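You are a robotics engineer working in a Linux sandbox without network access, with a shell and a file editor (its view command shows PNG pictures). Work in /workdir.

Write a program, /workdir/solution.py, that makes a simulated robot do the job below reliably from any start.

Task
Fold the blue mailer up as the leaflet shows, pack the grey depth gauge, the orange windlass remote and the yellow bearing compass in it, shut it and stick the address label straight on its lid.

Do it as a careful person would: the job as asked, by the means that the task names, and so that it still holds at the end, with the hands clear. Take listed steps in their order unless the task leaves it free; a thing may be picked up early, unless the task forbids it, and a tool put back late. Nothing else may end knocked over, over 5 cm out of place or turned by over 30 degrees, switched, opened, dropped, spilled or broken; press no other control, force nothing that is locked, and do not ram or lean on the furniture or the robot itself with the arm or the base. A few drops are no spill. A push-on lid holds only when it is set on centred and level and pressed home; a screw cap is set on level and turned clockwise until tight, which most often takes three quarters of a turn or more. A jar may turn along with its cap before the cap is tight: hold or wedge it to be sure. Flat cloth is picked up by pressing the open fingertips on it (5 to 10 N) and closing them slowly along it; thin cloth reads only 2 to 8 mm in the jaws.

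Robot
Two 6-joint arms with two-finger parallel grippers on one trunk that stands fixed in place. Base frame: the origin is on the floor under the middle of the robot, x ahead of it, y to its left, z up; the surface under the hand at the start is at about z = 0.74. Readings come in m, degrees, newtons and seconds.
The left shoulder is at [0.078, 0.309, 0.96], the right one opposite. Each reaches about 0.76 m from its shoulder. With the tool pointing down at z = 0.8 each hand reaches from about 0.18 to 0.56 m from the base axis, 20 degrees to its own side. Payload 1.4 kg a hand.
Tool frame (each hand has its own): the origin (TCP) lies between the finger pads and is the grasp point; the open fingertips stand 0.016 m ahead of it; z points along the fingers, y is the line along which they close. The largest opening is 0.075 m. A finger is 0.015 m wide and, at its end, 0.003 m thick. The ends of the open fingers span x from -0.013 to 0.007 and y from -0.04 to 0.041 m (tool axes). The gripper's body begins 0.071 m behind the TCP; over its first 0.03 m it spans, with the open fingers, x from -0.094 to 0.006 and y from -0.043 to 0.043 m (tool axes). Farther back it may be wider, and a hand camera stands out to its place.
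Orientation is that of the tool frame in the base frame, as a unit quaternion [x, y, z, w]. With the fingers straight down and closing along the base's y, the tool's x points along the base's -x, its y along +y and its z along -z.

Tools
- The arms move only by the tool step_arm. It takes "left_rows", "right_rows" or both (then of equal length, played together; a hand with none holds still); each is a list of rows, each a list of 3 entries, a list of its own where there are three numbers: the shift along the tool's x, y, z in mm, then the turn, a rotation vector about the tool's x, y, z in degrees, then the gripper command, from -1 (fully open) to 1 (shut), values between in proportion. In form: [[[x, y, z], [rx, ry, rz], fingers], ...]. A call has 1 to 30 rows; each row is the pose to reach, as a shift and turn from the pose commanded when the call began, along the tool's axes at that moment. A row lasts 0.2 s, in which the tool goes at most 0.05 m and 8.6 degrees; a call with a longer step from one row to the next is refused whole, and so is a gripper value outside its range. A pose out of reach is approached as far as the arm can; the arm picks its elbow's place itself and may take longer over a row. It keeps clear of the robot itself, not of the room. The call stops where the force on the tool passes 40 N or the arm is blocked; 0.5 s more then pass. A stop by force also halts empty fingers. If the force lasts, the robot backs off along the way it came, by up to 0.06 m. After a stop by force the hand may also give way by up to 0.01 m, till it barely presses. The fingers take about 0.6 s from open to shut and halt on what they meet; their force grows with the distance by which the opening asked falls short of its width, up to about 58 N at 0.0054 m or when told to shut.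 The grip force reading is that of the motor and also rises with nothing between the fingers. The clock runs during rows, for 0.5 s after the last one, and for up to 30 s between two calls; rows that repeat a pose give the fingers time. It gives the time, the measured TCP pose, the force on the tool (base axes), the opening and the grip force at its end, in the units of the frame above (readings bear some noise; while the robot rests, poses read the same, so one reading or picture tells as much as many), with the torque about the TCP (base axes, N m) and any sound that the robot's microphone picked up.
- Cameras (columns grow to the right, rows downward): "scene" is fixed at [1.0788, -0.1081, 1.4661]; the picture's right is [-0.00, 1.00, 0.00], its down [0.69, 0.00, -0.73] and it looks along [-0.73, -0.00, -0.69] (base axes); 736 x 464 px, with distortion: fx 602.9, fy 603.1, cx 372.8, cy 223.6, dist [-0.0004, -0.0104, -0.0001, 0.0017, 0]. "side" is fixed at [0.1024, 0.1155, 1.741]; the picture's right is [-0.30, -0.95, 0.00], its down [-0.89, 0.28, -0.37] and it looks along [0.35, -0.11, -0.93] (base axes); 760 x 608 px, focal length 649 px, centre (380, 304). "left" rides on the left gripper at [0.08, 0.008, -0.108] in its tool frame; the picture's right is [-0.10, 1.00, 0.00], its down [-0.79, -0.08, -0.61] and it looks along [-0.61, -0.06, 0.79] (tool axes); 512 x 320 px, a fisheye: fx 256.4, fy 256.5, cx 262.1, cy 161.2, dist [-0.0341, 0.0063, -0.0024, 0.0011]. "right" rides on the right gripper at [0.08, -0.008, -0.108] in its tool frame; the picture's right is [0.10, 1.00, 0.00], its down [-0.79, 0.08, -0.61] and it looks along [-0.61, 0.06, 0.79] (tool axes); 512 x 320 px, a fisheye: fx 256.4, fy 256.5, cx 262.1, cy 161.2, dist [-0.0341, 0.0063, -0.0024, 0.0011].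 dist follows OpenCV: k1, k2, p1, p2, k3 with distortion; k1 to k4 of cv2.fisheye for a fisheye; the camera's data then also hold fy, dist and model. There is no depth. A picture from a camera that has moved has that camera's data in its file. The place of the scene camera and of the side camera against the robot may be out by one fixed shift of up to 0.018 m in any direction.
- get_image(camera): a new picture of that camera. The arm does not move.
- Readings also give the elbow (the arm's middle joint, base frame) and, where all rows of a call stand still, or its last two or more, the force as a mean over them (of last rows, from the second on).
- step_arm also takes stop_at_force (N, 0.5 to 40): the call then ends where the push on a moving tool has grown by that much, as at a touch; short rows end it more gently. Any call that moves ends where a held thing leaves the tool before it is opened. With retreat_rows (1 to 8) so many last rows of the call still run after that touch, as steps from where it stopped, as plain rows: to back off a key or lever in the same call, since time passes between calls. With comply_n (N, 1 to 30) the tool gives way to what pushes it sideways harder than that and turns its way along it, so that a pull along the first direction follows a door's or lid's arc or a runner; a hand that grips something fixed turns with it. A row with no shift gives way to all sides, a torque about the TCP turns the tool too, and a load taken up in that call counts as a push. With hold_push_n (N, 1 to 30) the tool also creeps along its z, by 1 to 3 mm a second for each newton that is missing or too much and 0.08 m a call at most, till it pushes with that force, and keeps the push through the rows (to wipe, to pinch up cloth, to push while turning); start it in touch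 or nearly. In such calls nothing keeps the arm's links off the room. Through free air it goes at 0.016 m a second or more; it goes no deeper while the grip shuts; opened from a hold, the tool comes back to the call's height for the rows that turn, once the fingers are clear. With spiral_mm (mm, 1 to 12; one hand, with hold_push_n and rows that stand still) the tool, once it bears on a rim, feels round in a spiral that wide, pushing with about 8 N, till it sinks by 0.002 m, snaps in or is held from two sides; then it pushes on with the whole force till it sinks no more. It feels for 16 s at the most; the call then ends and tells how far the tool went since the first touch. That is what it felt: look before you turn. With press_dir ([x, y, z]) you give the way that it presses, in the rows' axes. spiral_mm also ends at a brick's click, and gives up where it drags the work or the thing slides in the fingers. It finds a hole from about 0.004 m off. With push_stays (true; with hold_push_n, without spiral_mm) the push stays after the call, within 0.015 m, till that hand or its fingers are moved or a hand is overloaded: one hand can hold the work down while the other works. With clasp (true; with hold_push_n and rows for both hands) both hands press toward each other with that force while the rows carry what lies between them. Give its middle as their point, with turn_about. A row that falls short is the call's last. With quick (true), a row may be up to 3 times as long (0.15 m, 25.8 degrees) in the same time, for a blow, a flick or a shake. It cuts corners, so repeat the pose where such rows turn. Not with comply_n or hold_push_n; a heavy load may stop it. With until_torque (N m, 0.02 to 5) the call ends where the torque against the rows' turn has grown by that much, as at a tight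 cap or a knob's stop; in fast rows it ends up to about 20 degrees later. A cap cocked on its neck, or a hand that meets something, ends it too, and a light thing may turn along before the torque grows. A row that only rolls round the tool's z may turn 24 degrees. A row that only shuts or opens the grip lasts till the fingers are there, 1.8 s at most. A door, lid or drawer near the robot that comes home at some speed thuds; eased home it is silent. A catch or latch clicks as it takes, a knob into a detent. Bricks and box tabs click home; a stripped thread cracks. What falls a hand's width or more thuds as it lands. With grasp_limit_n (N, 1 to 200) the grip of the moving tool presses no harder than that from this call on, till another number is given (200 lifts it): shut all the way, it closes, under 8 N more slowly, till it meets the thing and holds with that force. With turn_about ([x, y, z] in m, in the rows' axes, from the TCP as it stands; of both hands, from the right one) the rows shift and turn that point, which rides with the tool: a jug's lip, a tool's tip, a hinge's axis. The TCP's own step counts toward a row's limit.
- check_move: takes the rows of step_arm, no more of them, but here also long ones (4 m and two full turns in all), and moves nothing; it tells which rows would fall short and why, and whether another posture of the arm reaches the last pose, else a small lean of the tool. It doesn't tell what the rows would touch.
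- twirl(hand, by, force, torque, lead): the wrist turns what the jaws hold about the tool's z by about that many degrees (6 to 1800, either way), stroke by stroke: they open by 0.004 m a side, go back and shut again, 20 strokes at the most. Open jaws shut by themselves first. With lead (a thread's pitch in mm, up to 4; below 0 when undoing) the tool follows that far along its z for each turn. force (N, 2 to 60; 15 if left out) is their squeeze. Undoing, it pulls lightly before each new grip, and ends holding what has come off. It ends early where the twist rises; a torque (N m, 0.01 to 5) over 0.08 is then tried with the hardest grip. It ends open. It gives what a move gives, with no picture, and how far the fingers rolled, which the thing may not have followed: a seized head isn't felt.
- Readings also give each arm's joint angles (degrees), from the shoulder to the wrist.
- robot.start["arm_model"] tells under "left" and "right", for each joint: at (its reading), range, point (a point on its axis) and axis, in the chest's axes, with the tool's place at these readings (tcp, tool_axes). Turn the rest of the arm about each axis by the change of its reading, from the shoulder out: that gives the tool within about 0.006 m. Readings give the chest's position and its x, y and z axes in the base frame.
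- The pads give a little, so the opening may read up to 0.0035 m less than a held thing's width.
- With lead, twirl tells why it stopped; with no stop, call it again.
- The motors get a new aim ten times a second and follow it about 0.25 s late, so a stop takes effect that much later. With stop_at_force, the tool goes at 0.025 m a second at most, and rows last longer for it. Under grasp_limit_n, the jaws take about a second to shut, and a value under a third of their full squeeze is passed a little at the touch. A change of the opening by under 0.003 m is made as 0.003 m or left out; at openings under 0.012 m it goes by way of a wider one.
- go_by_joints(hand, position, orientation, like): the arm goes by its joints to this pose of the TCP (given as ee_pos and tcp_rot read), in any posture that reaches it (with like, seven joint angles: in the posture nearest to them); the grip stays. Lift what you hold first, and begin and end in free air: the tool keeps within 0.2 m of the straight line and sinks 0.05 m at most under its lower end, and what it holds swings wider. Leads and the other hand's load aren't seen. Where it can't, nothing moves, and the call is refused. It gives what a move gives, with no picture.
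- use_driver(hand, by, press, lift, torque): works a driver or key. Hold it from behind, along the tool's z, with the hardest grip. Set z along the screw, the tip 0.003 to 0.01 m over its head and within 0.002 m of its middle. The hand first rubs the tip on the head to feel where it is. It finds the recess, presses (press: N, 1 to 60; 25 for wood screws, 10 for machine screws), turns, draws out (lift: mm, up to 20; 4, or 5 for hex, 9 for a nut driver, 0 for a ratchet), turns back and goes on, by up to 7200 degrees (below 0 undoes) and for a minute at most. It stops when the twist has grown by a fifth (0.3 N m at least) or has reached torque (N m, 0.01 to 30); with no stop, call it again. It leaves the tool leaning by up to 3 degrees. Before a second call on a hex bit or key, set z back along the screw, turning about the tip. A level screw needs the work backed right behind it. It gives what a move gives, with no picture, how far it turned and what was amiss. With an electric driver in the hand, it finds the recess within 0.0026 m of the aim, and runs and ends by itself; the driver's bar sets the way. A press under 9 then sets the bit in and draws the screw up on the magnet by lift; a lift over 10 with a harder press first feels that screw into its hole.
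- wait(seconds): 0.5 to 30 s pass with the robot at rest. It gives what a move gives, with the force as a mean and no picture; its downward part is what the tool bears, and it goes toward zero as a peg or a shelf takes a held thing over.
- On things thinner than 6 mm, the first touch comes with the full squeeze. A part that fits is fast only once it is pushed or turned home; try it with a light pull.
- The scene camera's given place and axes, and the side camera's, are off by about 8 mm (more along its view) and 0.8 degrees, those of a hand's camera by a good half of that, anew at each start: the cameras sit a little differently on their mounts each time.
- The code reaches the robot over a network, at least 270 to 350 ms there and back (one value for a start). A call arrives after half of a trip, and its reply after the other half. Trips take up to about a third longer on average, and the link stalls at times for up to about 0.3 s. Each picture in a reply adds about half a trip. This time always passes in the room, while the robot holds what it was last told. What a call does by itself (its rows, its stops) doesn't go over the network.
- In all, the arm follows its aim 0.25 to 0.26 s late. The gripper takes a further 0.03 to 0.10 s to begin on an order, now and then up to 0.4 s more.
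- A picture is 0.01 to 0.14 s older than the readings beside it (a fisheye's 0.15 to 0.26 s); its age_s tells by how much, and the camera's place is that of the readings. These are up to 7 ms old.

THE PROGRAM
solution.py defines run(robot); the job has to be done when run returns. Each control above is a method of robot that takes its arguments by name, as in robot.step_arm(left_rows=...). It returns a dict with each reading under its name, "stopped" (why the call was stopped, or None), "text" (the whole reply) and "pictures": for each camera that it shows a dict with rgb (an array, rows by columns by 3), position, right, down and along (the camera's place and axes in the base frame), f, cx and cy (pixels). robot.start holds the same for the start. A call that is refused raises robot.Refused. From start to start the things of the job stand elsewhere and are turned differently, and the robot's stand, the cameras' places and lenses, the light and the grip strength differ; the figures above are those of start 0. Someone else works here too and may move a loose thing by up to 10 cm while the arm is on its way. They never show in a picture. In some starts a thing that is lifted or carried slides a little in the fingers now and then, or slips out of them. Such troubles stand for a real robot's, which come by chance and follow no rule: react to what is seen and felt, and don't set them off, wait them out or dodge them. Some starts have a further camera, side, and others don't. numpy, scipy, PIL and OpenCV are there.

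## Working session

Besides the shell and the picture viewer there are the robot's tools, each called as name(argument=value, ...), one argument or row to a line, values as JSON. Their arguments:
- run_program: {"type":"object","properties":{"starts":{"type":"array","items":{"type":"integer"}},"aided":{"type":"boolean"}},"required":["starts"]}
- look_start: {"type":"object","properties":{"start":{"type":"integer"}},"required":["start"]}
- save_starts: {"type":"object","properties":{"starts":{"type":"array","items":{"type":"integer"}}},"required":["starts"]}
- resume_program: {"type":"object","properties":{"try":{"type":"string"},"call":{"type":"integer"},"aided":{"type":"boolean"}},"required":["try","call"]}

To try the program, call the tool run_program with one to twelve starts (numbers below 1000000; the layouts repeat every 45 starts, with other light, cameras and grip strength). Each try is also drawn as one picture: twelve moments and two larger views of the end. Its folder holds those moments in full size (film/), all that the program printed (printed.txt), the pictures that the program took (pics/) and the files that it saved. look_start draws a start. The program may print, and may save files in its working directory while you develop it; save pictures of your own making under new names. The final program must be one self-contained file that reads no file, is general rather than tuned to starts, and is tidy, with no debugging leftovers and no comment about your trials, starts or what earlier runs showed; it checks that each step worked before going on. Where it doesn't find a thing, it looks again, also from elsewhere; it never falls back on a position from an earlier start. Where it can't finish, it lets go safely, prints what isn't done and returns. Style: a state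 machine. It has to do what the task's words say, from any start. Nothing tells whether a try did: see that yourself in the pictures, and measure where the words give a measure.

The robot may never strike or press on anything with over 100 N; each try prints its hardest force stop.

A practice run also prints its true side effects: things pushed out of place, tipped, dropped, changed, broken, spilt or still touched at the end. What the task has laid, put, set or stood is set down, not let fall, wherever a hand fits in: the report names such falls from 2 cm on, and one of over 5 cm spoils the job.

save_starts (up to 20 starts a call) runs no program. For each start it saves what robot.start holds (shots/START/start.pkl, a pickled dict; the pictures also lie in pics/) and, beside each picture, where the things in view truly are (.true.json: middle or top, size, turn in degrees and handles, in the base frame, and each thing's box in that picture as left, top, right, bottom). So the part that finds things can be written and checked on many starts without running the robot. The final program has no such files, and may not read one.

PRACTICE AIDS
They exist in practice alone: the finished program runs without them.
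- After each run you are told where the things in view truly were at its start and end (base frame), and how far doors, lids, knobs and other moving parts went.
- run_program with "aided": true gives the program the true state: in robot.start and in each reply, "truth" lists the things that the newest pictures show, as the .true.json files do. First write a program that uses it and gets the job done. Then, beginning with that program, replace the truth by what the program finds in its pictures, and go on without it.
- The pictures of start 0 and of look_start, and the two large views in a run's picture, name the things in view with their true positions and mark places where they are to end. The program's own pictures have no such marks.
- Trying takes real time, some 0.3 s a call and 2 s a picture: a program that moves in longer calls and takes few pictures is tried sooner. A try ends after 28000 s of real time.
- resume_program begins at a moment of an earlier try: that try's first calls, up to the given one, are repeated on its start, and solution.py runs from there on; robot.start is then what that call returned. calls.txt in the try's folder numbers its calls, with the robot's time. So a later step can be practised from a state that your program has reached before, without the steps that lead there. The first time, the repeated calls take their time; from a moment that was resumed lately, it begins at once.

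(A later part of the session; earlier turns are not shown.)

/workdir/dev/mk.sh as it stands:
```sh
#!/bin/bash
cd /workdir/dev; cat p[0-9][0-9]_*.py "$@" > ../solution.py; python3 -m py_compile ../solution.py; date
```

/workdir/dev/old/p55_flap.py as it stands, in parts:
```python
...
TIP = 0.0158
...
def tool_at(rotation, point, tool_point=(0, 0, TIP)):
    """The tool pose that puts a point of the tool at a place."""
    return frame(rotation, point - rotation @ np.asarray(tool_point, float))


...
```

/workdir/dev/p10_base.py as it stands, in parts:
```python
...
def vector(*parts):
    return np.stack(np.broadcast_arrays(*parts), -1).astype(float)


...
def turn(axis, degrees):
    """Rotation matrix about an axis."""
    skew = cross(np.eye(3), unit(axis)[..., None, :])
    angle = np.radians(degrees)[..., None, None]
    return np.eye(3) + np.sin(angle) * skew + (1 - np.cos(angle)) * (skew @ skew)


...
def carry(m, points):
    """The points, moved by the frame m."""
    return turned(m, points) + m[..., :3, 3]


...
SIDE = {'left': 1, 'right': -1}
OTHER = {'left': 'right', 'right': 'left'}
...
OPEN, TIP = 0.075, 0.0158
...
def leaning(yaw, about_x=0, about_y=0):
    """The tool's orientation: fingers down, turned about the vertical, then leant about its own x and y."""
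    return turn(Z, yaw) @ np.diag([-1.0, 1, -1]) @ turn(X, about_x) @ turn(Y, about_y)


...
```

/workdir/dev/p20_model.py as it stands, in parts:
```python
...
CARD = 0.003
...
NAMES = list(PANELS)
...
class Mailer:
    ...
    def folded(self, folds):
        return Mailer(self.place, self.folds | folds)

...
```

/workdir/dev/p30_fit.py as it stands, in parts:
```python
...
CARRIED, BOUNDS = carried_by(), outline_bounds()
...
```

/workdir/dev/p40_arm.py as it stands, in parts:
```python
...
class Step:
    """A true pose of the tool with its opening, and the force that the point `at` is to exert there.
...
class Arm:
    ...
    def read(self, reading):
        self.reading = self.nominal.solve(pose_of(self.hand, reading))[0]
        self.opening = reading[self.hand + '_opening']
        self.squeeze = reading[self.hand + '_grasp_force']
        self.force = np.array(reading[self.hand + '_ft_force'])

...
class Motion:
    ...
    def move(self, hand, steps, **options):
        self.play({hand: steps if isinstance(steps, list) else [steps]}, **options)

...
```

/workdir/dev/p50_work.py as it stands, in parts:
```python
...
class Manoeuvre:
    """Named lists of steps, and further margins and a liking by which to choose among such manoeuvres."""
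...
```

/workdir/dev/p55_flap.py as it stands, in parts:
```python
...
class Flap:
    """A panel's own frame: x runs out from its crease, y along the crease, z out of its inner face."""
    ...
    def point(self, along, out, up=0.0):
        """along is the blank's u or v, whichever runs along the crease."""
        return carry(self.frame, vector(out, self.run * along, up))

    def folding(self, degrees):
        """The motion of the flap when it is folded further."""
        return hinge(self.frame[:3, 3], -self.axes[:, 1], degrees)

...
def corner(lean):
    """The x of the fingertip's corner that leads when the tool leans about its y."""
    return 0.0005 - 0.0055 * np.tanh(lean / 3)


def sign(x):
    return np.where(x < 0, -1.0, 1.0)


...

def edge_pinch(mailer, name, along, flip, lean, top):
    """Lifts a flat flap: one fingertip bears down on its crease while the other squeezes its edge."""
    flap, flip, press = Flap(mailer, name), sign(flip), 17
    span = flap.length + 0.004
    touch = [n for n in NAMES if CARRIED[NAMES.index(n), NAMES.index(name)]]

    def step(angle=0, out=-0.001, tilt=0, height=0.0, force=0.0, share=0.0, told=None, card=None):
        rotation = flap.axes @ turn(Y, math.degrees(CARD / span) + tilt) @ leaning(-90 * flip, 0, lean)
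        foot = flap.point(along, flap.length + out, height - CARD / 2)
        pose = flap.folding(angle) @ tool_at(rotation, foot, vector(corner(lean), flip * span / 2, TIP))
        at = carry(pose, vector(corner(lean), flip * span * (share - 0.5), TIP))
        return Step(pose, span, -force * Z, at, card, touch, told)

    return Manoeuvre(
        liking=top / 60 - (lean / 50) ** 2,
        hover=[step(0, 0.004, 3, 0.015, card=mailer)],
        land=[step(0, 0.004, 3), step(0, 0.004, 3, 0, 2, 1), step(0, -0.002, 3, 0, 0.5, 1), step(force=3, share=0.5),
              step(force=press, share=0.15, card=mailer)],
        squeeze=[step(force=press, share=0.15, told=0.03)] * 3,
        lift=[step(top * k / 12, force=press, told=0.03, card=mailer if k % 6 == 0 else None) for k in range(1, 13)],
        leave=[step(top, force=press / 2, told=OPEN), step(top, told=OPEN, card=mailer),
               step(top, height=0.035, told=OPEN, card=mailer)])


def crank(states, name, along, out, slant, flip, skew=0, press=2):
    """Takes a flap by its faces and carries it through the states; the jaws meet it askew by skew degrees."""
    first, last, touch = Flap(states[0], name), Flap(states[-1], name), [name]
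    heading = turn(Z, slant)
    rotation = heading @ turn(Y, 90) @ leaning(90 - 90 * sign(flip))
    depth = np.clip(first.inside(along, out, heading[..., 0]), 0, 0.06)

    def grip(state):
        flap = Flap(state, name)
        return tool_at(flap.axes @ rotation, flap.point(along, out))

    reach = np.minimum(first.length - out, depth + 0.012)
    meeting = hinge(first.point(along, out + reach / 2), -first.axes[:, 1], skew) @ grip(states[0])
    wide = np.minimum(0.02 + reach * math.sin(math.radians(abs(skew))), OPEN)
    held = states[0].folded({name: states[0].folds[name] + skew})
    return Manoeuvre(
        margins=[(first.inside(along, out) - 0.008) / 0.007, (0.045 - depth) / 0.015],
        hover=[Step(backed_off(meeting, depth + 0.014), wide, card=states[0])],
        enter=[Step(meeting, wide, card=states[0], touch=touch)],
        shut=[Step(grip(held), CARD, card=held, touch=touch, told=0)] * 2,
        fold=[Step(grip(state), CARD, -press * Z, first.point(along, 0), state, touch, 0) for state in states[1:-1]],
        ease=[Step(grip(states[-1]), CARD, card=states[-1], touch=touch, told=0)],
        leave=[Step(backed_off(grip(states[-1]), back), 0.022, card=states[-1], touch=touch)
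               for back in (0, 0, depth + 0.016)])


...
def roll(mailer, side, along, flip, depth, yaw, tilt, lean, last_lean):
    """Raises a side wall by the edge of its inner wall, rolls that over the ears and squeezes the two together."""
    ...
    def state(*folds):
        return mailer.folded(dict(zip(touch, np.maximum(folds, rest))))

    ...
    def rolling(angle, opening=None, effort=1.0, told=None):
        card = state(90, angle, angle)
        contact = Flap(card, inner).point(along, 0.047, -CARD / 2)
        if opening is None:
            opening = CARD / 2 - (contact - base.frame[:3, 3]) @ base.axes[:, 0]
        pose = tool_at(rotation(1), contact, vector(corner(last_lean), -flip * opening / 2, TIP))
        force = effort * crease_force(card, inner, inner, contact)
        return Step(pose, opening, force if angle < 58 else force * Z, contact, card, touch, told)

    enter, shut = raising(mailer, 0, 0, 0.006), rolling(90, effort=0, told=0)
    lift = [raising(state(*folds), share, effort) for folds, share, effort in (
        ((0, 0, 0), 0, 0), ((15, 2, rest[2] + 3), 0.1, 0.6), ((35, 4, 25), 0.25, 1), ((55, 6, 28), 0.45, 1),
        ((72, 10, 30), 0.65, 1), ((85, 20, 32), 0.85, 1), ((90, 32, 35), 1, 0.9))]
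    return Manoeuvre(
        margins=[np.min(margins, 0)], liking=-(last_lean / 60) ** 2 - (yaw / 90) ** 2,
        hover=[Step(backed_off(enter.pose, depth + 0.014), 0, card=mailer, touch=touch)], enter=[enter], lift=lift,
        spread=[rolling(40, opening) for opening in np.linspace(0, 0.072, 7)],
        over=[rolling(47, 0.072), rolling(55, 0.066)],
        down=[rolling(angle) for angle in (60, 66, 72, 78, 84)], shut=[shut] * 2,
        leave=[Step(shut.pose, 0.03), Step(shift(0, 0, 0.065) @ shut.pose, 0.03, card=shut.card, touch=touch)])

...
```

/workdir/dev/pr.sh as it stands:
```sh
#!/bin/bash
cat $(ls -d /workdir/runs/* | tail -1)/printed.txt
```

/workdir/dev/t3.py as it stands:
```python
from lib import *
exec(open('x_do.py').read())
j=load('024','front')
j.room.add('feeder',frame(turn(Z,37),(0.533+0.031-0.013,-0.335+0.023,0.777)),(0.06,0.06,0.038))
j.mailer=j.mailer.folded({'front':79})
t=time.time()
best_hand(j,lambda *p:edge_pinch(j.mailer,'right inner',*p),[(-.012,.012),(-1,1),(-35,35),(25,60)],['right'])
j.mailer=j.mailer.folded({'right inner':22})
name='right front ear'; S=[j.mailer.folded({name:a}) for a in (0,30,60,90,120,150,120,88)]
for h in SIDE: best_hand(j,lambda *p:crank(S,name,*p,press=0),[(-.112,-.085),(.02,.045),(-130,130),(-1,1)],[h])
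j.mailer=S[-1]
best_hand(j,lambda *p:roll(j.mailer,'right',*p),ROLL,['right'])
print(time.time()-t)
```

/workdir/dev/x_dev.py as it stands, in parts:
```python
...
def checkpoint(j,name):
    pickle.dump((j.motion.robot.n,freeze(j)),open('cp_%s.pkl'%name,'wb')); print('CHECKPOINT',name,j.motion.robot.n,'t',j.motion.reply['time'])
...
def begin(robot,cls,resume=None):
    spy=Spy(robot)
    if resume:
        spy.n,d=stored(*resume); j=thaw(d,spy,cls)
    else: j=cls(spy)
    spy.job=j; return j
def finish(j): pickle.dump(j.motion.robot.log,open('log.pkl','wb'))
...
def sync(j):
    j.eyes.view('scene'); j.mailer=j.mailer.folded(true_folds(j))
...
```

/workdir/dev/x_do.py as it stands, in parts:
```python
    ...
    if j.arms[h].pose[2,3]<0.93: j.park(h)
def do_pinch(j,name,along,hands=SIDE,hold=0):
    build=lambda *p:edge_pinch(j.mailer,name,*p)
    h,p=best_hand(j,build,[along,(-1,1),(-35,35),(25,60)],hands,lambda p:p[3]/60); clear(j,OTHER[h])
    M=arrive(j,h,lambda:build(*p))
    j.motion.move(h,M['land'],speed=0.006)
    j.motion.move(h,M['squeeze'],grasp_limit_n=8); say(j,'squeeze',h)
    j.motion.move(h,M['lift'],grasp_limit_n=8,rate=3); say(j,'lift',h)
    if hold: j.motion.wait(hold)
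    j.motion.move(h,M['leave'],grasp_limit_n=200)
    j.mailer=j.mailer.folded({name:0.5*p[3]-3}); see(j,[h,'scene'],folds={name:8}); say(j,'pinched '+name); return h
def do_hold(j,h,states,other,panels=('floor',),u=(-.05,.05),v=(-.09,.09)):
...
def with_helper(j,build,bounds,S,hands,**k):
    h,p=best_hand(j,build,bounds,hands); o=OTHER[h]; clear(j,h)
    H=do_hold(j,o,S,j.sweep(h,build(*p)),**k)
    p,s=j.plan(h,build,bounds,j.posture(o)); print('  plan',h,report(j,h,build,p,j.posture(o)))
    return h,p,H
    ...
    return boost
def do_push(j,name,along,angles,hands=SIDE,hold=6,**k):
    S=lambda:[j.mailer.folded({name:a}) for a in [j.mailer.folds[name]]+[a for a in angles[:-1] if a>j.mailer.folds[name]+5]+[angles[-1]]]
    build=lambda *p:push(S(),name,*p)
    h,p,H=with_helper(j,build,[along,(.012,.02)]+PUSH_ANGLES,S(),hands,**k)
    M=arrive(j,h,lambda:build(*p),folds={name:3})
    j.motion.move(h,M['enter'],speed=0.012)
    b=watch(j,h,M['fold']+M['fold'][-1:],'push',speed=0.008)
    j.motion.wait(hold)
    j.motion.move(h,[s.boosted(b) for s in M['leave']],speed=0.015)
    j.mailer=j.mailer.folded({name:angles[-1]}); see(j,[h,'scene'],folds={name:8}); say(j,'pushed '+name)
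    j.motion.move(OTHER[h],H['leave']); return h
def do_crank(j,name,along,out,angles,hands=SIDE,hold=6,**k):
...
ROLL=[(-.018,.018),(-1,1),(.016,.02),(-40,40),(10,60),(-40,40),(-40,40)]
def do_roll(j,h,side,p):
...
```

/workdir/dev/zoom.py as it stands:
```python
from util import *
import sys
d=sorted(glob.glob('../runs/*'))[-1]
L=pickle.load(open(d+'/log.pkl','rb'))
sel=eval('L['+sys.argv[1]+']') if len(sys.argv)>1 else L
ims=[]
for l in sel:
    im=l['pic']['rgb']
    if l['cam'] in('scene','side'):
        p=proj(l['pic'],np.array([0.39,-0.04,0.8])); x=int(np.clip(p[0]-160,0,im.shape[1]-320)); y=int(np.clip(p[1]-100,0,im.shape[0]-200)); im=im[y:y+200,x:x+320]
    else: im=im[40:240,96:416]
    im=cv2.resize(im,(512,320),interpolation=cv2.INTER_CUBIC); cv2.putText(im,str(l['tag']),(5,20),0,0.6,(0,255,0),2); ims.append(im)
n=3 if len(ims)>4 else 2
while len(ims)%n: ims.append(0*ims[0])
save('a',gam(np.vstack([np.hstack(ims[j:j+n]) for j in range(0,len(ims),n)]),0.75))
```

resume_program(
  try="024_start14",
  call=80,
  aided=true,
)

```text
start 14: the program ran to its end; ended at 317 s after 87 calls; force stops 0; side effects: none; picture: runs/025_start14/film.png
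truly, at the start (base frame, m): blue mailer middle [0.394, -0.033, 0.741], turned -76.0 degrees; grey depth gauge middle [0.628, 0.269, 0.758], turned -97.0 degrees; blue mailer inside top [0.397, -0.032, 0.743], turned -76.0 degrees; orange windlass remote middle [0.538, 0.275, 0.758], turned -90.0 degrees; yellow bearing compass middle [0.454, 0.281, 0.758], turned -94.0 degrees; address label middle [0.533, -0.335, 0.815], turned -53.0 degrees; blue mailer front wall middle [0.302, -0.057, 0.741], turned to 0.0 degrees (shut 90.0, open 0.0); blue mailer right front ear middle [0.334, -0.18, 0.741], turned to -0.0 degrees (shut 90.0, open 0.0); blue mailer right outer wall middle [0.427, -0.166, 0.741], turned to 0.0 degrees (shut 90.0, open 0.0); blue mailer right wall top middle [0.436, -0.202, 0.741], turned to 0.0 degrees (shut 90.0, open 0.0); blue mailer right inner wall middle [0.445, -0.237, 0.741], turned to 0.0 degrees (shut 90.0, open 0.0); blue mailer left front ear middle [0.271, 0.067, 0.741], turned to -0.0 degrees (shut 90.0, open 0.0); blue mailer right back ear middle [0.516, -0.134, 0.741], turned to 0.0 degrees (shut 90.0, open 0.0); blue mailer back wall middle [0.486, -0.01, 0.741], turned to -0.0 degrees (shut 90.0, open 0.0); blue mailer left outer wall middle [0.36, 0.099, 0.741], turned to 0.0 degrees (shut 90.0, open 0.0); blue mailer left wall top middle [0.351, 0.135, 0.741], turned to 0.0 degrees (shut 90.0, open 0.0)
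truly, at the end (base frame, m): blue mailer middle [0.395, -0.028, 0.741], turned -77.0 degrees; grey depth gauge middle [0.628, 0.269, 0.758], turned -97.0 degrees; blue mailer inside top [0.399, -0.027, 0.743], turned -77.0 degrees; orange windlass remote middle [0.539, 0.275, 0.758], turned -90.0 degrees; yellow bearing compass middle [0.454, 0.281, 0.758], turned -94.0 degrees; address label middle [0.533, -0.335, 0.815], turned -53.0 degrees; blue mailer left outer wall middle [0.364, 0.105, 0.742], turned to 0.0 degrees (shut 90.0, open 0.0); blue mailer right front ear middle [0.357, -0.168, 0.773], turned to -1.2 degrees (shut 90.0, open 0.0); blue mailer left back ear middle [0.457, 0.117, 0.742], turned to 0.0 degrees (shut 90.0, open 0.0); blue mailer left front ear middle [0.299, 0.081, 0.773], turned to -1.3 degrees (shut 90.0, open 0.0); blue mailer left wall top middle [0.355, 0.141, 0.742], turned to -0.0 degrees (shut 90.0, open 0.0); blue mailer right outer wall middle [0.426, -0.162, 0.742], turned to 0.0 degrees (shut 90.0, open 0.0); blue mailer back wall middle [0.487, -0.007, 0.741], turned to -0.0 degrees (shut 90.0, open 0.0); blue mailer front wall middle [0.329, -0.044, 0.774], turned to 79.1 degrees (shut 90.0, open 0.0); blue mailer right wall top middle [0.434, -0.198, 0.742], turned to 5.1 degrees (shut 90.0, open 0.0); blue mailer left inner wall middle [0.347, 0.176, 0.742], turned to -0.0 degrees (shut 90.0, open 0.0)
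truly, parts that move: blue mailer front wall turns from 90 (shut) to 0 (open) degrees: 0 at the start, 0 to 135 on the way, 79.1 at the end; blue mailer right front ear turns from 90 (shut) to 0 (open) degrees: -0 at the start, -2.2 to 14.6 on the way, -1.2 at the end; blue mailer right outer wall turns from 90 (shut) to 0 (open) degrees: 0 at the start, -0.1 to 2.1 on the way, 0 at the end; blue mailer right wall top turns from 90 (shut) to 0 (open) degrees: 0 at the start, -0.8 to 8.1 on the way, 5.1 at the end; blue mailer right inner wall turns from 90 (shut) to 0 (open) degrees: 0 at the start, 0 to 35.2 on the way, 16 at the end; blue mailer left front ear turns from 90 (shut) to 0 (open) degrees: -0 at the start, -1.4 to -0 on the way, -1.3 at the end; blue mailer right back ear turns from 90 (shut) to 0 (open) degrees: 0 at the start, 0 to 0 on the way, 0 at the end; blue mailer back wall turns from 90 (shut) to 0 (open) degrees: -0 at the start, -0 to 0.2 on the way, -0 at the end
0 Rinner=30] lag 3.4 boost 0.30 r tip [ -18.  -107.2  117.3] op 0.0 sq 40 F [1. 1. 0.] | front=79 Rtop=5 | [0.395, -0.028, 0.741] 13.0 0
140 lift [Router=85 Rtop=20 Rinner=32] lag 1.8 boost 0.30 r tip [-18.8 -73.  109.1] op 0.0 sq 40 F [-2.  0. -0.] | front=79 Rtop=5 | [0.395, -0.028, 0.741] 13.0 0
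142 lift [Router=90 Rtop=32 Rinner=35] lag 3.9 boost 0.30 r tip [-17.7 -54.4  92. ] op 0.0 sq 41 F [-2.  0.  0.] | front=79 Rtop=5 | [0.395, -0.028, 0.741] 13.0 0
145 over [Router=90 Rtop=40 Rinner=40] lag 2.8 boost 0.30 r tip [-13.4 -90.   80.7] op 71.8 sq 0 F [1. 0. 1.] | front=79 Rtop=5 | [0.395, -0.028, 0.741] 13.0 0
147 over [Router=90 Rtop=47 Rinner=47] lag 3.4 boost 0.30 r tip [-15.2 -88.6  68.3] op 71.8 sq 0 F [ 0. -0.  0.] | front=79 Rtop=5 | [0.395, -0.028, 0.741] 13.0 0
149 over [Router=90 Rtop=55 Rinner=55] lag 3.1 boost 0.30 r tip [-15.1 -88.5  55.7] op 66.1 sq 0 F [-1. -0. -1.] | front=79 Rtop=5 | [0.395, -0.028, 0.741] 13.0 0
151 down [Router=90 Rtop=60 Rinner=60] lag 3.1 boost 0.30 r tip [-15.  -81.9  47.1] op 50.2 sq 0 F [-1. -0.  0.] | front=79 Rtop=5 | [0.395, -0.028, 0.741] 13.0 0
153 down [Router=90 Rtop=66 Rinner=66] lag 2.8 boost 0.30 r tip [-13.8 -84.6  38.6] op 42.9 sq 0 F [-0.  0. -0.] | front=79 Rtop=5 | [0.395, -0.028, 0.741] 13.0 0
155 down [Router=90 Rtop=72 Rinner=72] lag 2.7 boost 0.30 r tip [-13.6 -87.8  31.1] op 36.5 sq 0 F [ 1.  0. -0.] | front=79 Rtop=5 | [0.395, -0.028, 0.741] 13.0 0
157 down [Router=90 Rtop=78 Rinner=78] lag 1.9 boost 0.30 r tip [-14.1 -91.6  25.9] op 28.5 sq 0 F [ 1.  1. -1.] | Rtop=5 front=79 | [0.395, -0.028, 0.741] 13.0 0
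159 down [Router=90 Rtop=84 Rinner=84] lag 4.5 boost 0.30 r tip [-15.4 -96.7  19.5] op 20.5 sq 0 F [ 0. -0.  0.] | Rtop=5 front=79 Rinner=16 | [0.395, -0.028, 0.741] 13.0 0
161 shut [Router=90 Rtop=90 Rinner=90] lag 3.0 boost 1.00 r tip [ -14.6 -100.3   18.5] op 9.1 sq 0 F [-1.  0.  1.] | Rtop=5 front=79 Rinner=16 | [0.395, -0.028, 0.741] 13.0 0
163 shut [Router=90 Rtop=90 Rinner=90] lag 3.0 boost 1.00 r tip [ -14.8 -100.8   18.6] op 0.0 sq 45 F [ 0. -0. -0.] | Rtop=5 front=79 Rinner=16 | [0.395, -0.028, 0.741] 13.0 0
351, -0.2109, 1.1562]
right joints allow a turn about the tool's z of: [100.0, -140.0]
chest position: [-0.0002, -0.0001, 0.9599]
chest axes: [[1.0, 0.0, 0.0002], [0.0, 1.0, 0.0], [-0.0002, 0.0, 1.0]]
  look ['right', 'scene'] q 0.56 [ 0.384 -0.027] right outer 90/-0 right top 90/5
166 rolled  | front=79 Rtop=5 | [0.395, -0.028, 0.741] 13.0 0
CHECKPOINT rolled 167 t 317.3
```

```bash
cd /workdir/dev; ./pr.sh | cut -c1-200 | head -32; python3 zoom.py "0:18"
```

```text
  plan right [ -0.012  -0.68  -28.338  35.809] [4.1 2.  2.  0.9 1.6 0.9]
  look ['right'] q 0.64 [ 0.384 -0.031] 
88 squeeze r tip [ -16.4 -207.9   -0.2] op 66.5 sq 8 F [ 1. -2. 15.] | front=79 | [0.396, -0.031, 0.742] 13.0 0
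89 lift r tip [ -13.5 -199.8   19.2] op 61.9 sq 13 F [-2. -0. 20.] | Rinner=35 front=79 | [0.396, -0.031, 0.742] 13.0 0
  look ['right', 'scene'] q 0.78 [ 0.383 -0.029] 
92 pinched right inner  | Rinner=10 front=79 | [0.395, -0.028, 0.742] 13.0 0
CHECKPOINT pinched 92 t 185.4
  plan right [ -0.1     0.039 -62.232  -0.25 ] [1.6 2.  2.  2.  2.  1.2 1.6 1.7]
  hold left [  0.207   0.043 -53.271 -40.   ] [5.1 2.  1.7 2.  2.  2.  3.4]
  plan right [ -0.099   0.038 -62.469  -0.157] [1.6 2.  1.7 2.  2.  1.2 1.6 1.7]
  look ['right'] q 0.68 [ 0.384 -0.028] 
101 shut r tip [ -50.6 -140.    56.5] op 0.0 sq 45 F [-0. -3.  8.] | RfrontE=11 Rinner=10 front=94 | [0.395, -0.028, 0.742] 13.0 0
103 crank [RfrontE=30] lag 15.7 boost 1.00 r tip [ -43.9 -139.3   55.5] op 0.0 sq 46 F [-1. -3.  7.] | RfrontE=15 Rinner=10 front=98 | [0.395, -0.028, 0.742] 13.0 0
105 crank [RfrontE=60] lag 9.4 boost 1.00 r tip [ -43.8 -126.5   46.5] op 0.0 sq 45 F [-2.  1.  0.] | Rinner=10 front=79 | [0.395, -0.028, 0.742] 13.0 0
107 crank [RfrontE=90] lag 1.2 boost 1.00 r tip [ -30.9 -100.    47.1] op 0.0 sq 45 F [-1. -1. -1.] | front=79 Rinner=10 | [0.395, -0.028, 0.742] 13.0 0
109 crank [RfrontE=110] lag 2.4 boost 1.00 r tip [-36.2 -88.1  46.4] op 0.0 sq 46 F [-1. -1.  0.] | front=79 Rinner=10 | [0.395, -0.028, 0.742] 13.0 0
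111 crank [RfrontE=128] lag 1.3 boost 1.00 r tip [-39.5 -77.8  44.3] op 0.0 sq 45 F [ 1. -1.  0.] | front=79 Rinner=10 | [0.395, -0.028, 0.742] 13.0 0
  look ['right', 'scene'] q 0.71 [ 0.383 -0.028] right front ear 88/-1
116 cranked right front ear  | Rinner=10 front=79 | [0.395, -0.028, 0.742] 13.0 0
CHECKPOINT ear 117 t 243.2
  plan right [ -0.018  -0.248   0.016  -9.441  16.842 -28.696   2.449] [2.7 2.  2.  0.2 0.2 2.  0.2]
  hold left [  0.021   0.076 -85.706 -39.262] [4.6 2.  2.  2.  2.  2.  2.6]
  plan right [ -0.018  -0.89    0.017   6.531  10.    -24.614  -2.259] [3.4 2.  2.  0.3 0.3 2.  0.3]
  look ['right'] q 0.60 [ 0.383 -0.026] 
130 lift [Rinner=10] lag 8.7 boost 1.00 r tip [ -20.1 -249.8    1.6] op 0.0 sq 41 F [-3. -3.  7.] | Rinner=10 front=79 | [0.395, -0.028, 0.741] 13.0 0
132 lift [Router=15 Rtop=2 Rinner=13] lag 4.4 boost 1.99 r tip [ -19.7 -236.8   35.2] op 0.0 sq 40 F [-2. -1. -0.] | Rinner=25 Rtop=8 Router=2 front=79 | [0.395, -0.028, 0.741] 13.0 0
134 lift [Router=35 Rtop=4 Rinner=25] lag 9.0 boost 0.74 r tip [ -16.7 -185.9   88.3] op 0.0 sq 40 F [ 1. -1. -1.] | Rinner=16 Rtop=5 front=79 | [0.395, -0.028, 0.741] 13.0 0
136 lift [Router=55 Rtop=6 Rinner=28] lag 4.8 boost 0.30 r tip [ -18.4 -145.5  110.1] op 0.0 sq 40 F [-1.  0.  0.] | front=79 Rtop=5 | [0.395, -0.028, 0.741] 13.0 0
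138 lift [Router=72 Rtop=10 Rinner=30] lag 3.4 boost 0.30 r tip [ -18.  -107.2  117.3] op 0.0 sq 40 F [1. 1. 0.] | front=79 Rtop=5 | [0.395, -0.028, 0.741] 13.0 0
140 lift [Router=85 Rtop=20 Rinner=32] lag 1.8 boost 0.30 r tip [-18.8 -73.  109.1] op 0.0 sq 40 F [-2.  0. -0.] | front=79 Rtop=5 | [0.395, -0.028, 0.741] 13.0 0
142 lift [Router=90 Rtop=32 Rinner=35] lag 3.9 boost 0.30 r tip [-17.7 -54.4  92. ] op 0.0 sq 41 F [-2.  0.  0.] | front=79 Rtop=5 | [0.395, -0.028, 0.741] 13.0 0
145 over [Router=90 Rtop=40 Rinner=40] lag 2.8 boost 0.30 r tip [-13.4 -90.   80.7] op 71.8 sq 0 F [1. 0. 1.] | front=79 Rtop=5 | [0.395, -0.028, 0.741] 13.0 0
```

View /workdir/v/a.png

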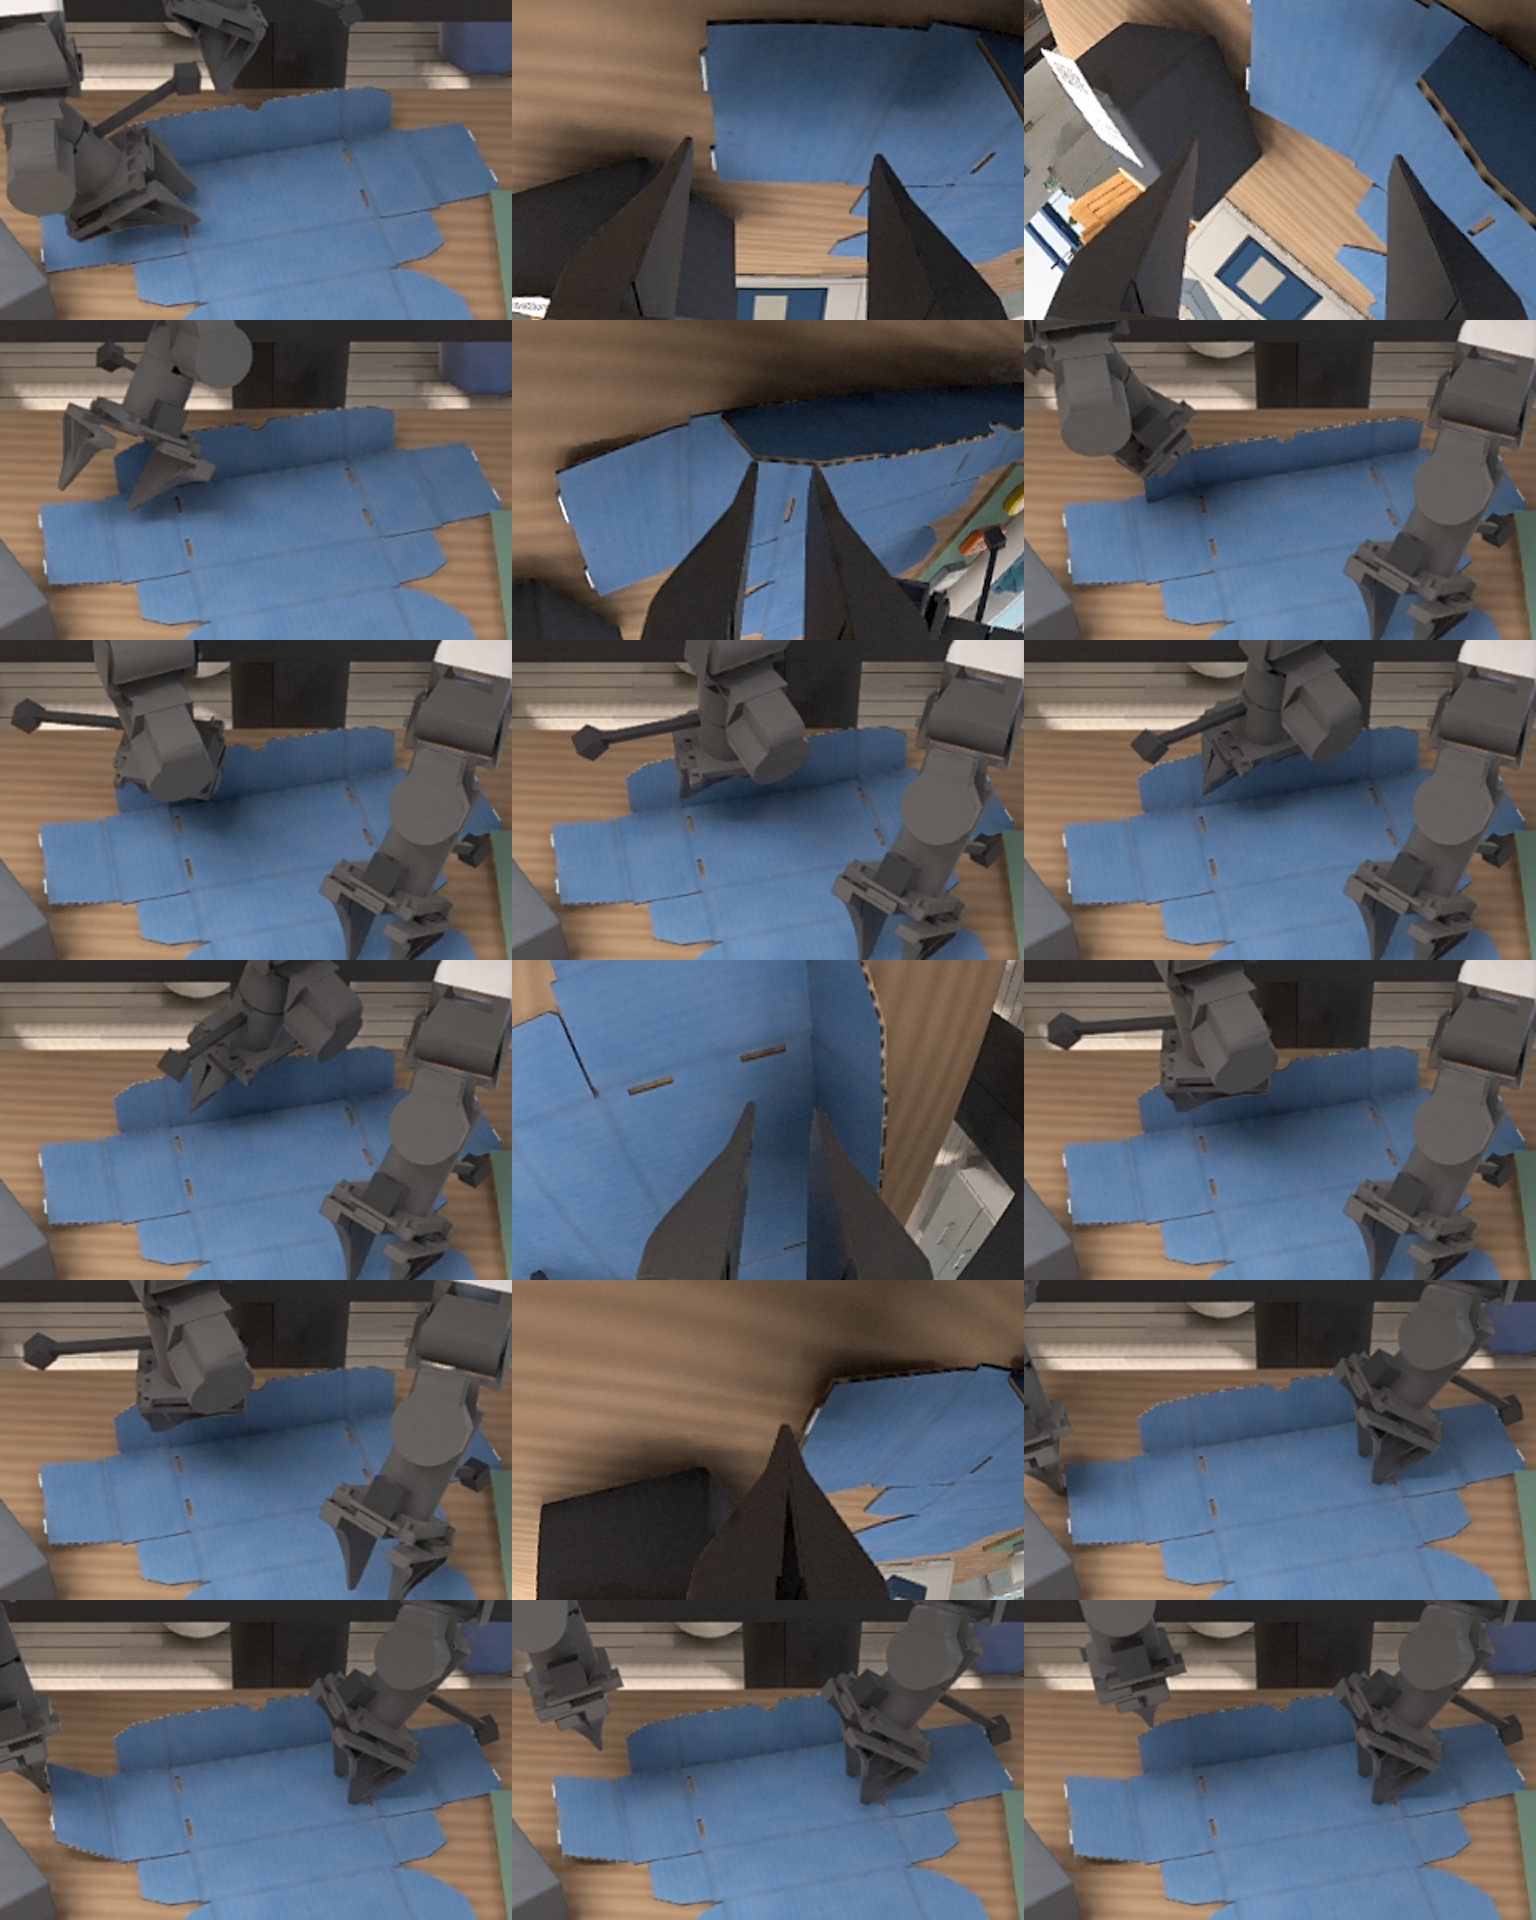

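```bash
cd /workdir/dev; python3 - <<'E'
s=open('p55_flap.py').read()
a=s.index('def edge_pinch'); b=s.index('def crank')
s=s[:a]+'''def edge_pinch(mailer, name, along, flip, lean, top):
    """Lifts a flap by top degrees: one fingertip bears down on its crease while the other squeezes its edge."""
    flap, flip, press, rest = Flap(mailer.folded({name: 0}), name), sign(flip), 17, mailer.folds[name]
    span = flap.length * math.cos(math.radians(rest)) + 0.004
    touch = [n for n in NAMES if CARRIED[NAMES.index(n), NAMES.index(name)]]

    def step(angle=0, out=0.0, tilt=0, height=0.0, force=0.0, share=0.0, told=None, card=None, opening=span):
        rotation = flap.axes @ turn(Y, math.degrees(CARD / span) + tilt) @ leaning(-90 * flip, 0, lean)
        foot = flap.point(along, opening - 0.005 + out, height - CARD / 2)
        pose = flap.folding(angle) @ tool_at(rotation, foot, vector(corner(lean), flip * opening / 2, TIP))
        at = carry(pose, vector(corner(lean), flip * opening * (share - 0.5), TIP))
        return Step(pose, opening, -force * Z, at, card, touch, told)

    if rest < 3:
        hover = step(0, 0.005, 3, 0.015, card=mailer)
        land = [step(0, 0.005, 3), step(0, 0.005, 3, 0, 2, 1), step(0, -0.001, 3, 0, 0.5, 1), step(force=3, share=0.5),
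                step(force=press, share=0.15, card=mailer)]
    else:
        wide = min(span + 0.01, OPEN)
        hover = step(height=0.015 + flap.length * math.sin(math.radians(rest)), card=mailer, opening=wide)
        land = [step(0, 0, -2, 0.002, opening=wide), step(0, 0, -2, 0.002, press, card=mailer, opening=wide)]
    return Manoeuvre(
        liking=top / 60 - (lean / 50) ** 2, hover=[hover], land=land,
        squeeze=[step(force=press, share=0.15 * (rest < 3), told=span / 2)] * 3,
        lift=[step(top * k / 12, force=press, told=span / 2, card=mailer if k % 6 == 0 else None) for k in range(1, 13)],
        leave=[step(top, force=press / 2, told=OPEN), step(top, told=OPEN, card=mailer),
               step(top, height=0.035 + 0.6 * flap.length * math.sin(math.radians(rest)), told=OPEN, card=mailer)])


'''+s[b:]
s=s.replace("leaning(90 - 90 * sign(flip))","leaning(90 * sign(flip))")
s=s.replace('''((0, 0, 0), 0, 0), ((15, 2, rest[2] + 3), 0.1, 0.6), ((35, 4, 25), 0.25, 1), ((55, 6, 28), 0.45, 1),
        ((72, 10, 30), 0.65, 1), ((85, 20, 32), 0.85, 1), ((90, 32, 35), 1, 0.9))]''','''((0, 0, 0), 0, 0), ((6, 6, rest[2] + 6), 0.1, 0.6), ((16, 10, 48), 0.2, 1), ((32, 12, 50), 0.35, 1),
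        ((50, 14, 50), 0.55, 1), ((70, 16, 50), 0.8, 1), ((88, 22, 50), 1, 0.9))]''')
s=s.replace("card = state(90, angle, angle)","card = state(90, min(angle, 2 * angle - 50), max(angle, 50))")
open('p55_flap.py','w').write(s)
s=open('x_do.py').read()
s=s.replace("j.mailer=j.mailer.folded({name:0.5*p[3]-3})","j.mailer=j.mailer.folded({name:0.6*(j.mailer.folds[name]+p[3])-5})").replace("hands=SIDE,hold=0","hands=SIDE,hold=6")
open('x_do.py','w').write(s)
E
cat > e16.py <<'E'
def run(robot):
    j=begin(robot,Workplace,('025','pinched'))
    try:
        sync(j)
        do_crank(j,'right front ear',(-.112,-.085),(.02,.045),(30,60,90,110,128,100,75),panels=('floor','back','lid'),u=(-.05,.24)); checkpoint(j,'ear')
        sync(j)
        do_pinch(j,'right inner',(-.012,.012),['right']); sync(j)
        do_pinch(j,'right inner',(-.012,.012),['right']); sync(j); checkpoint(j,'pinched')
        build=lambda *p:roll(j.mailer,'right',*p)
        h,p,H=with_helper(j,build,ROLL,[j.mailer],['right'])
        do_roll(j,h,'right',p)
        j.motion.move(OTHER[h],H['leave']); checkpoint(j,'rolled')
    finally: finish(j)
E
python3 t3.py; ./mk.sh x_dev.py x_do.py e16.py
```

```text
  plan right [ -0.012  -0.227 -26.265  36.433] [4.3 2.  2.  0.9 1.8 0.9]
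  plan left [  -0.1      0.032 -100.445    0.682] [-1.3 -3.  -3.  -3.  -3.  -3.   1.9  1.4]
  plan right [ -0.099   0.038 -66.405   0.636] [1.7 2.  2.  2.  2.  1.4 1.6 1.7]
  plan right [ -0.004  -0.605   0.017  10.86   10.002 -40.     -3.809] [3.4 2.  2.  0.8 2.  0.8 1. ]
8.953868627548218
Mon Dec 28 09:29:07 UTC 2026
```

resume_program(
  try="025_start14",
  call=92,
  aided=true,
)

```text
start 14: the program ran to its end; ended at 380 s after 107 calls; force stops 0; side effects: ml box right inner is still touched; picture: runs/026_start14/film.png
truly, at the start (base frame, m): blue mailer middle [0.394, -0.033, 0.741], turned -76.0 degrees; grey depth gauge middle [0.628, 0.269, 0.758], turned -97.0 degrees; blue mailer inside top [0.397, -0.032, 0.743], turned -76.0 degrees; orange windlass remote middle [0.538, 0.275, 0.758], turned -90.0 degrees; yellow bearing compass middle [0.454, 0.281, 0.758], turned -94.0 degrees; address label middle [0.533, -0.335, 0.815], turned -53.0 degrees; blue mailer front wall middle [0.302, -0.057, 0.741], turned to 0.0 degrees (shut 90.0, open 0.0); blue mailer right front ear middle [0.334, -0.18, 0.741], turned to -0.0 degrees (shut 90.0, open 0.0); blue mailer right outer wall middle [0.427, -0.166, 0.741], turned to 0.0 degrees (shut 90.0, open 0.0); blue mailer right wall top middle [0.436, -0.202, 0.741], turned to 0.0 degrees (shut 90.0, open 0.0); blue mailer right inner wall middle [0.445, -0.237, 0.741], turned to 0.0 degrees (shut 90.0, open 0.0); blue mailer left front ear middle [0.271, 0.067, 0.741], turned to -0.0 degrees (shut 90.0, open 0.0); blue mailer right back ear middle [0.516, -0.134, 0.741], turned to 0.0 degrees (shut 90.0, open 0.0); blue mailer back wall middle [0.486, -0.01, 0.741],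 turned to -0.0 degrees (shut 90.0, open 0.0); blue mailer left outer wall middle [0.36, 0.099, 0.741], turned to 0.0 degrees (shut 90.0, open 0.0); blue mailer left wall top middle [0.351, 0.135, 0.741], turned to 0.0 degrees (shut 90.0, open 0.0)
truly, at the end (base frame, m): blue mailer middle [0.394, -0.028, 0.741], turned -77.0 degrees; grey depth gauge middle [0.628, 0.269, 0.758], turned -97.0 degrees; blue mailer inside top [0.398, -0.027, 0.743], turned -77.0 degrees; orange windlass remote middle [0.539, 0.275, 0.758], turned -90.0 degrees; yellow bearing compass middle [0.454, 0.281, 0.758], turned -94.0 degrees; address label middle [0.533, -0.335, 0.815], turned -53.0 degrees; blue mailer right inner wall middle [0.417, -0.127, 0.82], turned to 80.4 degrees (shut 90.0, open 0.0); blue mailer right wall top middle [0.424, -0.156, 0.806], turned to 14.3 degrees (shut 90.0, open 0.0); blue mailer right outer wall middle [0.42, -0.142, 0.772], turned to 65.4 degrees (shut 90.0, open 0.0); blue mailer right front ear middle [0.377, -0.138, 0.779], turned to 82.6 degrees (shut 90.0, open 0.0); blue mailer left outer wall middle [0.363, 0.106, 0.742], turned to 0.0 degrees (shut 90.0, open 0.0); blue mailer left back ear middle [0.457, 0.117, 0.742], turned to 0.1 degrees (shut 90.0, open 0.0); blue mailer left front ear middle [0.298, 0.081, 0.773], turned to -1.3 degrees (shut 90.0, open 0.0); blue mailer left wall top middle [0.355, 0.141, 0.742], turned to -0.0 degrees (shut 90.0, open 0.0); blue mailer back wall middle [0.487, -0.007, 0.742], turned to 0.0 degrees (shut 90.0, open 0.0); blue mailer front wall middle [0.327, -0.043, 0.774], turned to 78.0 degrees (shut 90.0, open 0.0)
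truly, parts that move: blue mailer front wall turns from 90 (shut) to 0 (open) degrees: 0 at the start, 0 to 79.2 on the way, 78 at the end; blue mailer right front ear turns from 90 (shut) to 0 (open) degrees: -0 at the start, -1.4 to 127.2 on the way, 82.6 at the end; blue mailer right outer wall turns from 90 (shut) to 0 (open) degrees: 0 at the start, -0.1 to 90.5 on the way, 65.4 at the end; blue mailer right wall top turns from 90 (shut) to 0 (open) degrees: 0 at the start, -0.8 to 29.8 on the way, 14.3 at the end; blue mailer right inner wall turns from 90 (shut) to 0 (open) degrees: 0 at the start, 0 to 120.6 on the way, 80.4 at the end; blue mailer left front ear turns from 90 (shut) to 0 (open) degrees: -0 at the start, -1.4 to -0 on the way, -1.3 at the end; blue mailer right back ear turns from 90 (shut) to 0 (open) degrees: 0 at the start, 0 to 0 on the way, 0 at the end; blue mailer back wall turns from 90 (shut) to 0 (open) degrees: -0 at the start, -0 to 0.5 on the way, 0 at the end
 F [-4. -1.  2.] | Rinner=64 Rtop=11 Router=86 RfrontE=88 front=74 | [0.394, -0.028, 0.741] 13.0 0
177 over [Router=90 Rtop=30 Rinner=50] lag 5.6 boost 0.65 r tip [ -4.1 -87.7  81.4] op 72.2 sq 0 F [0. 0. 2.] | Rinner=83 Rtop=10 Router=84 RfrontE=87 front=74 | [0.394, -0.028, 0.741] 13.0 0
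179 over [Router=90 Rtop=44 Rinner=50] lag 3.9 boost 0.63 r tip [ -4.4 -86.8  71.9] op 72.2 sq 0 F [ 0. -1.  2.] | Rinner=91 Rtop=10 Router=83 RfrontE=87 front=74 | [0.394, -0.028, 0.741] 13.0 0
181 over [Router=90 Rtop=55 Rinner=55] lag 6.6 boost 0.96 r tip [ -4.6 -85.6  64. ] op 66.1 sq 0 F [2. 1. 3.] | Rinner=99 Rtop=10 Router=82 RfrontE=90 front=74 | [0.394, -0.028, 0.741] 13.0 0
183 down [Router=90 Rtop=60 Rinner=60] lag 3.3 boost 1.17 r tip [ -5.8 -80.4  52.7] op 51.3 sq 0 F [2. 1. 2.] | Rinner=108 Rtop=10 Router=90 RfrontE=90 front=75 | [0.394, -0.028, 0.741] 13.0 0
185 down [Router=90 Rtop=66 Rinner=66] lag 4.8 boost 1.24 r tip [ -5.9 -86.3  44.5] op 43.3 sq 0 F [-1.  0.  2.] | Rinner=120 Rtop=9 Router=90 RfrontE=91 front=75 | [0.394, -0.028, 0.741] 13.0 0
187 down [Router=90 Rtop=72 Rinner=72] lag 10.4 boost 2.20 r tip [ -4.8 -88.8  43.9] op 38.0 sq 8 F [3. 0. 7.] | Rinner=120 Rtop=13 Router=90 RfrontE=90 front=76 | [0.394, -0.028, 0.741] 13.0 0
189 down [Router=90 Rtop=78 Rinner=78] lag 15.6 boost 2.20 r tip [ -4.8 -91.2  43.6] op 33.1 sq 17 F [ 1. -1.  7.] | Rinner=120 Rtop=19 Router=90 RfrontE=90 front=76 | [0.394, -0.028, 0.741] 13.0 0
191 down [Router=90 Rtop=84 Rinner=84] lag 19.5 boost 2.20 r tip [ -5.1 -92.2  43.5] op 28.9 sq 20 F [-1. -0.  7.] | Rtop=25 Rinner=117 Router=90 RfrontE=90 front=77 | [0.394, -0.028, 0.741] 13.0 0
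193 shut [Router=90 Rtop=90 Rinner=90] lag 21.9 boost 1.00 r tip [ -5.6 -94.8  43.5] op 27.0 sq 21 F [-2. -1.  5.] | Rtop=27 Rinner=117 Router=90 RfrontE=90 front=77 | [0.394, -0.028, 0.741] 13.0 0
195 shut [Router=90 Rtop=90 Rinner=90] lag 21.9 boost 1.00 r tip [ -5.3 -95.   43.6] op 25.1 sq 21 F [-2. -0.  6.] | Rtop=30 Rinner=117 Router=90 RfrontE=90 front=78 | [0.394, -0.028, 0.741] 13.0 0
741, -0.1981, 1.1099]
right joints allow a turn about the tool's z of: [110.0, -130.0]
chest position: [-0.0002, -0.0001, 0.9599]
chest axes: [[1.0, 0.0, 0.0003], [0.0, 1.0, 0.0], [-0.0003, 0.0, 1.0]]
  look ['right', 'scene'] q 0.62 [ 0.383 -0.026] right inner 90/80 right top 90/14 right outer 90/66 right front ear 75/83
198 rolled  | Rinner=80 Rtop=14 Router=66 RfrontE=83 front=78 | [0.394, -0.028, 0.741] 13.0 0
CHECKPOINT rolled 199 t 380.1
```

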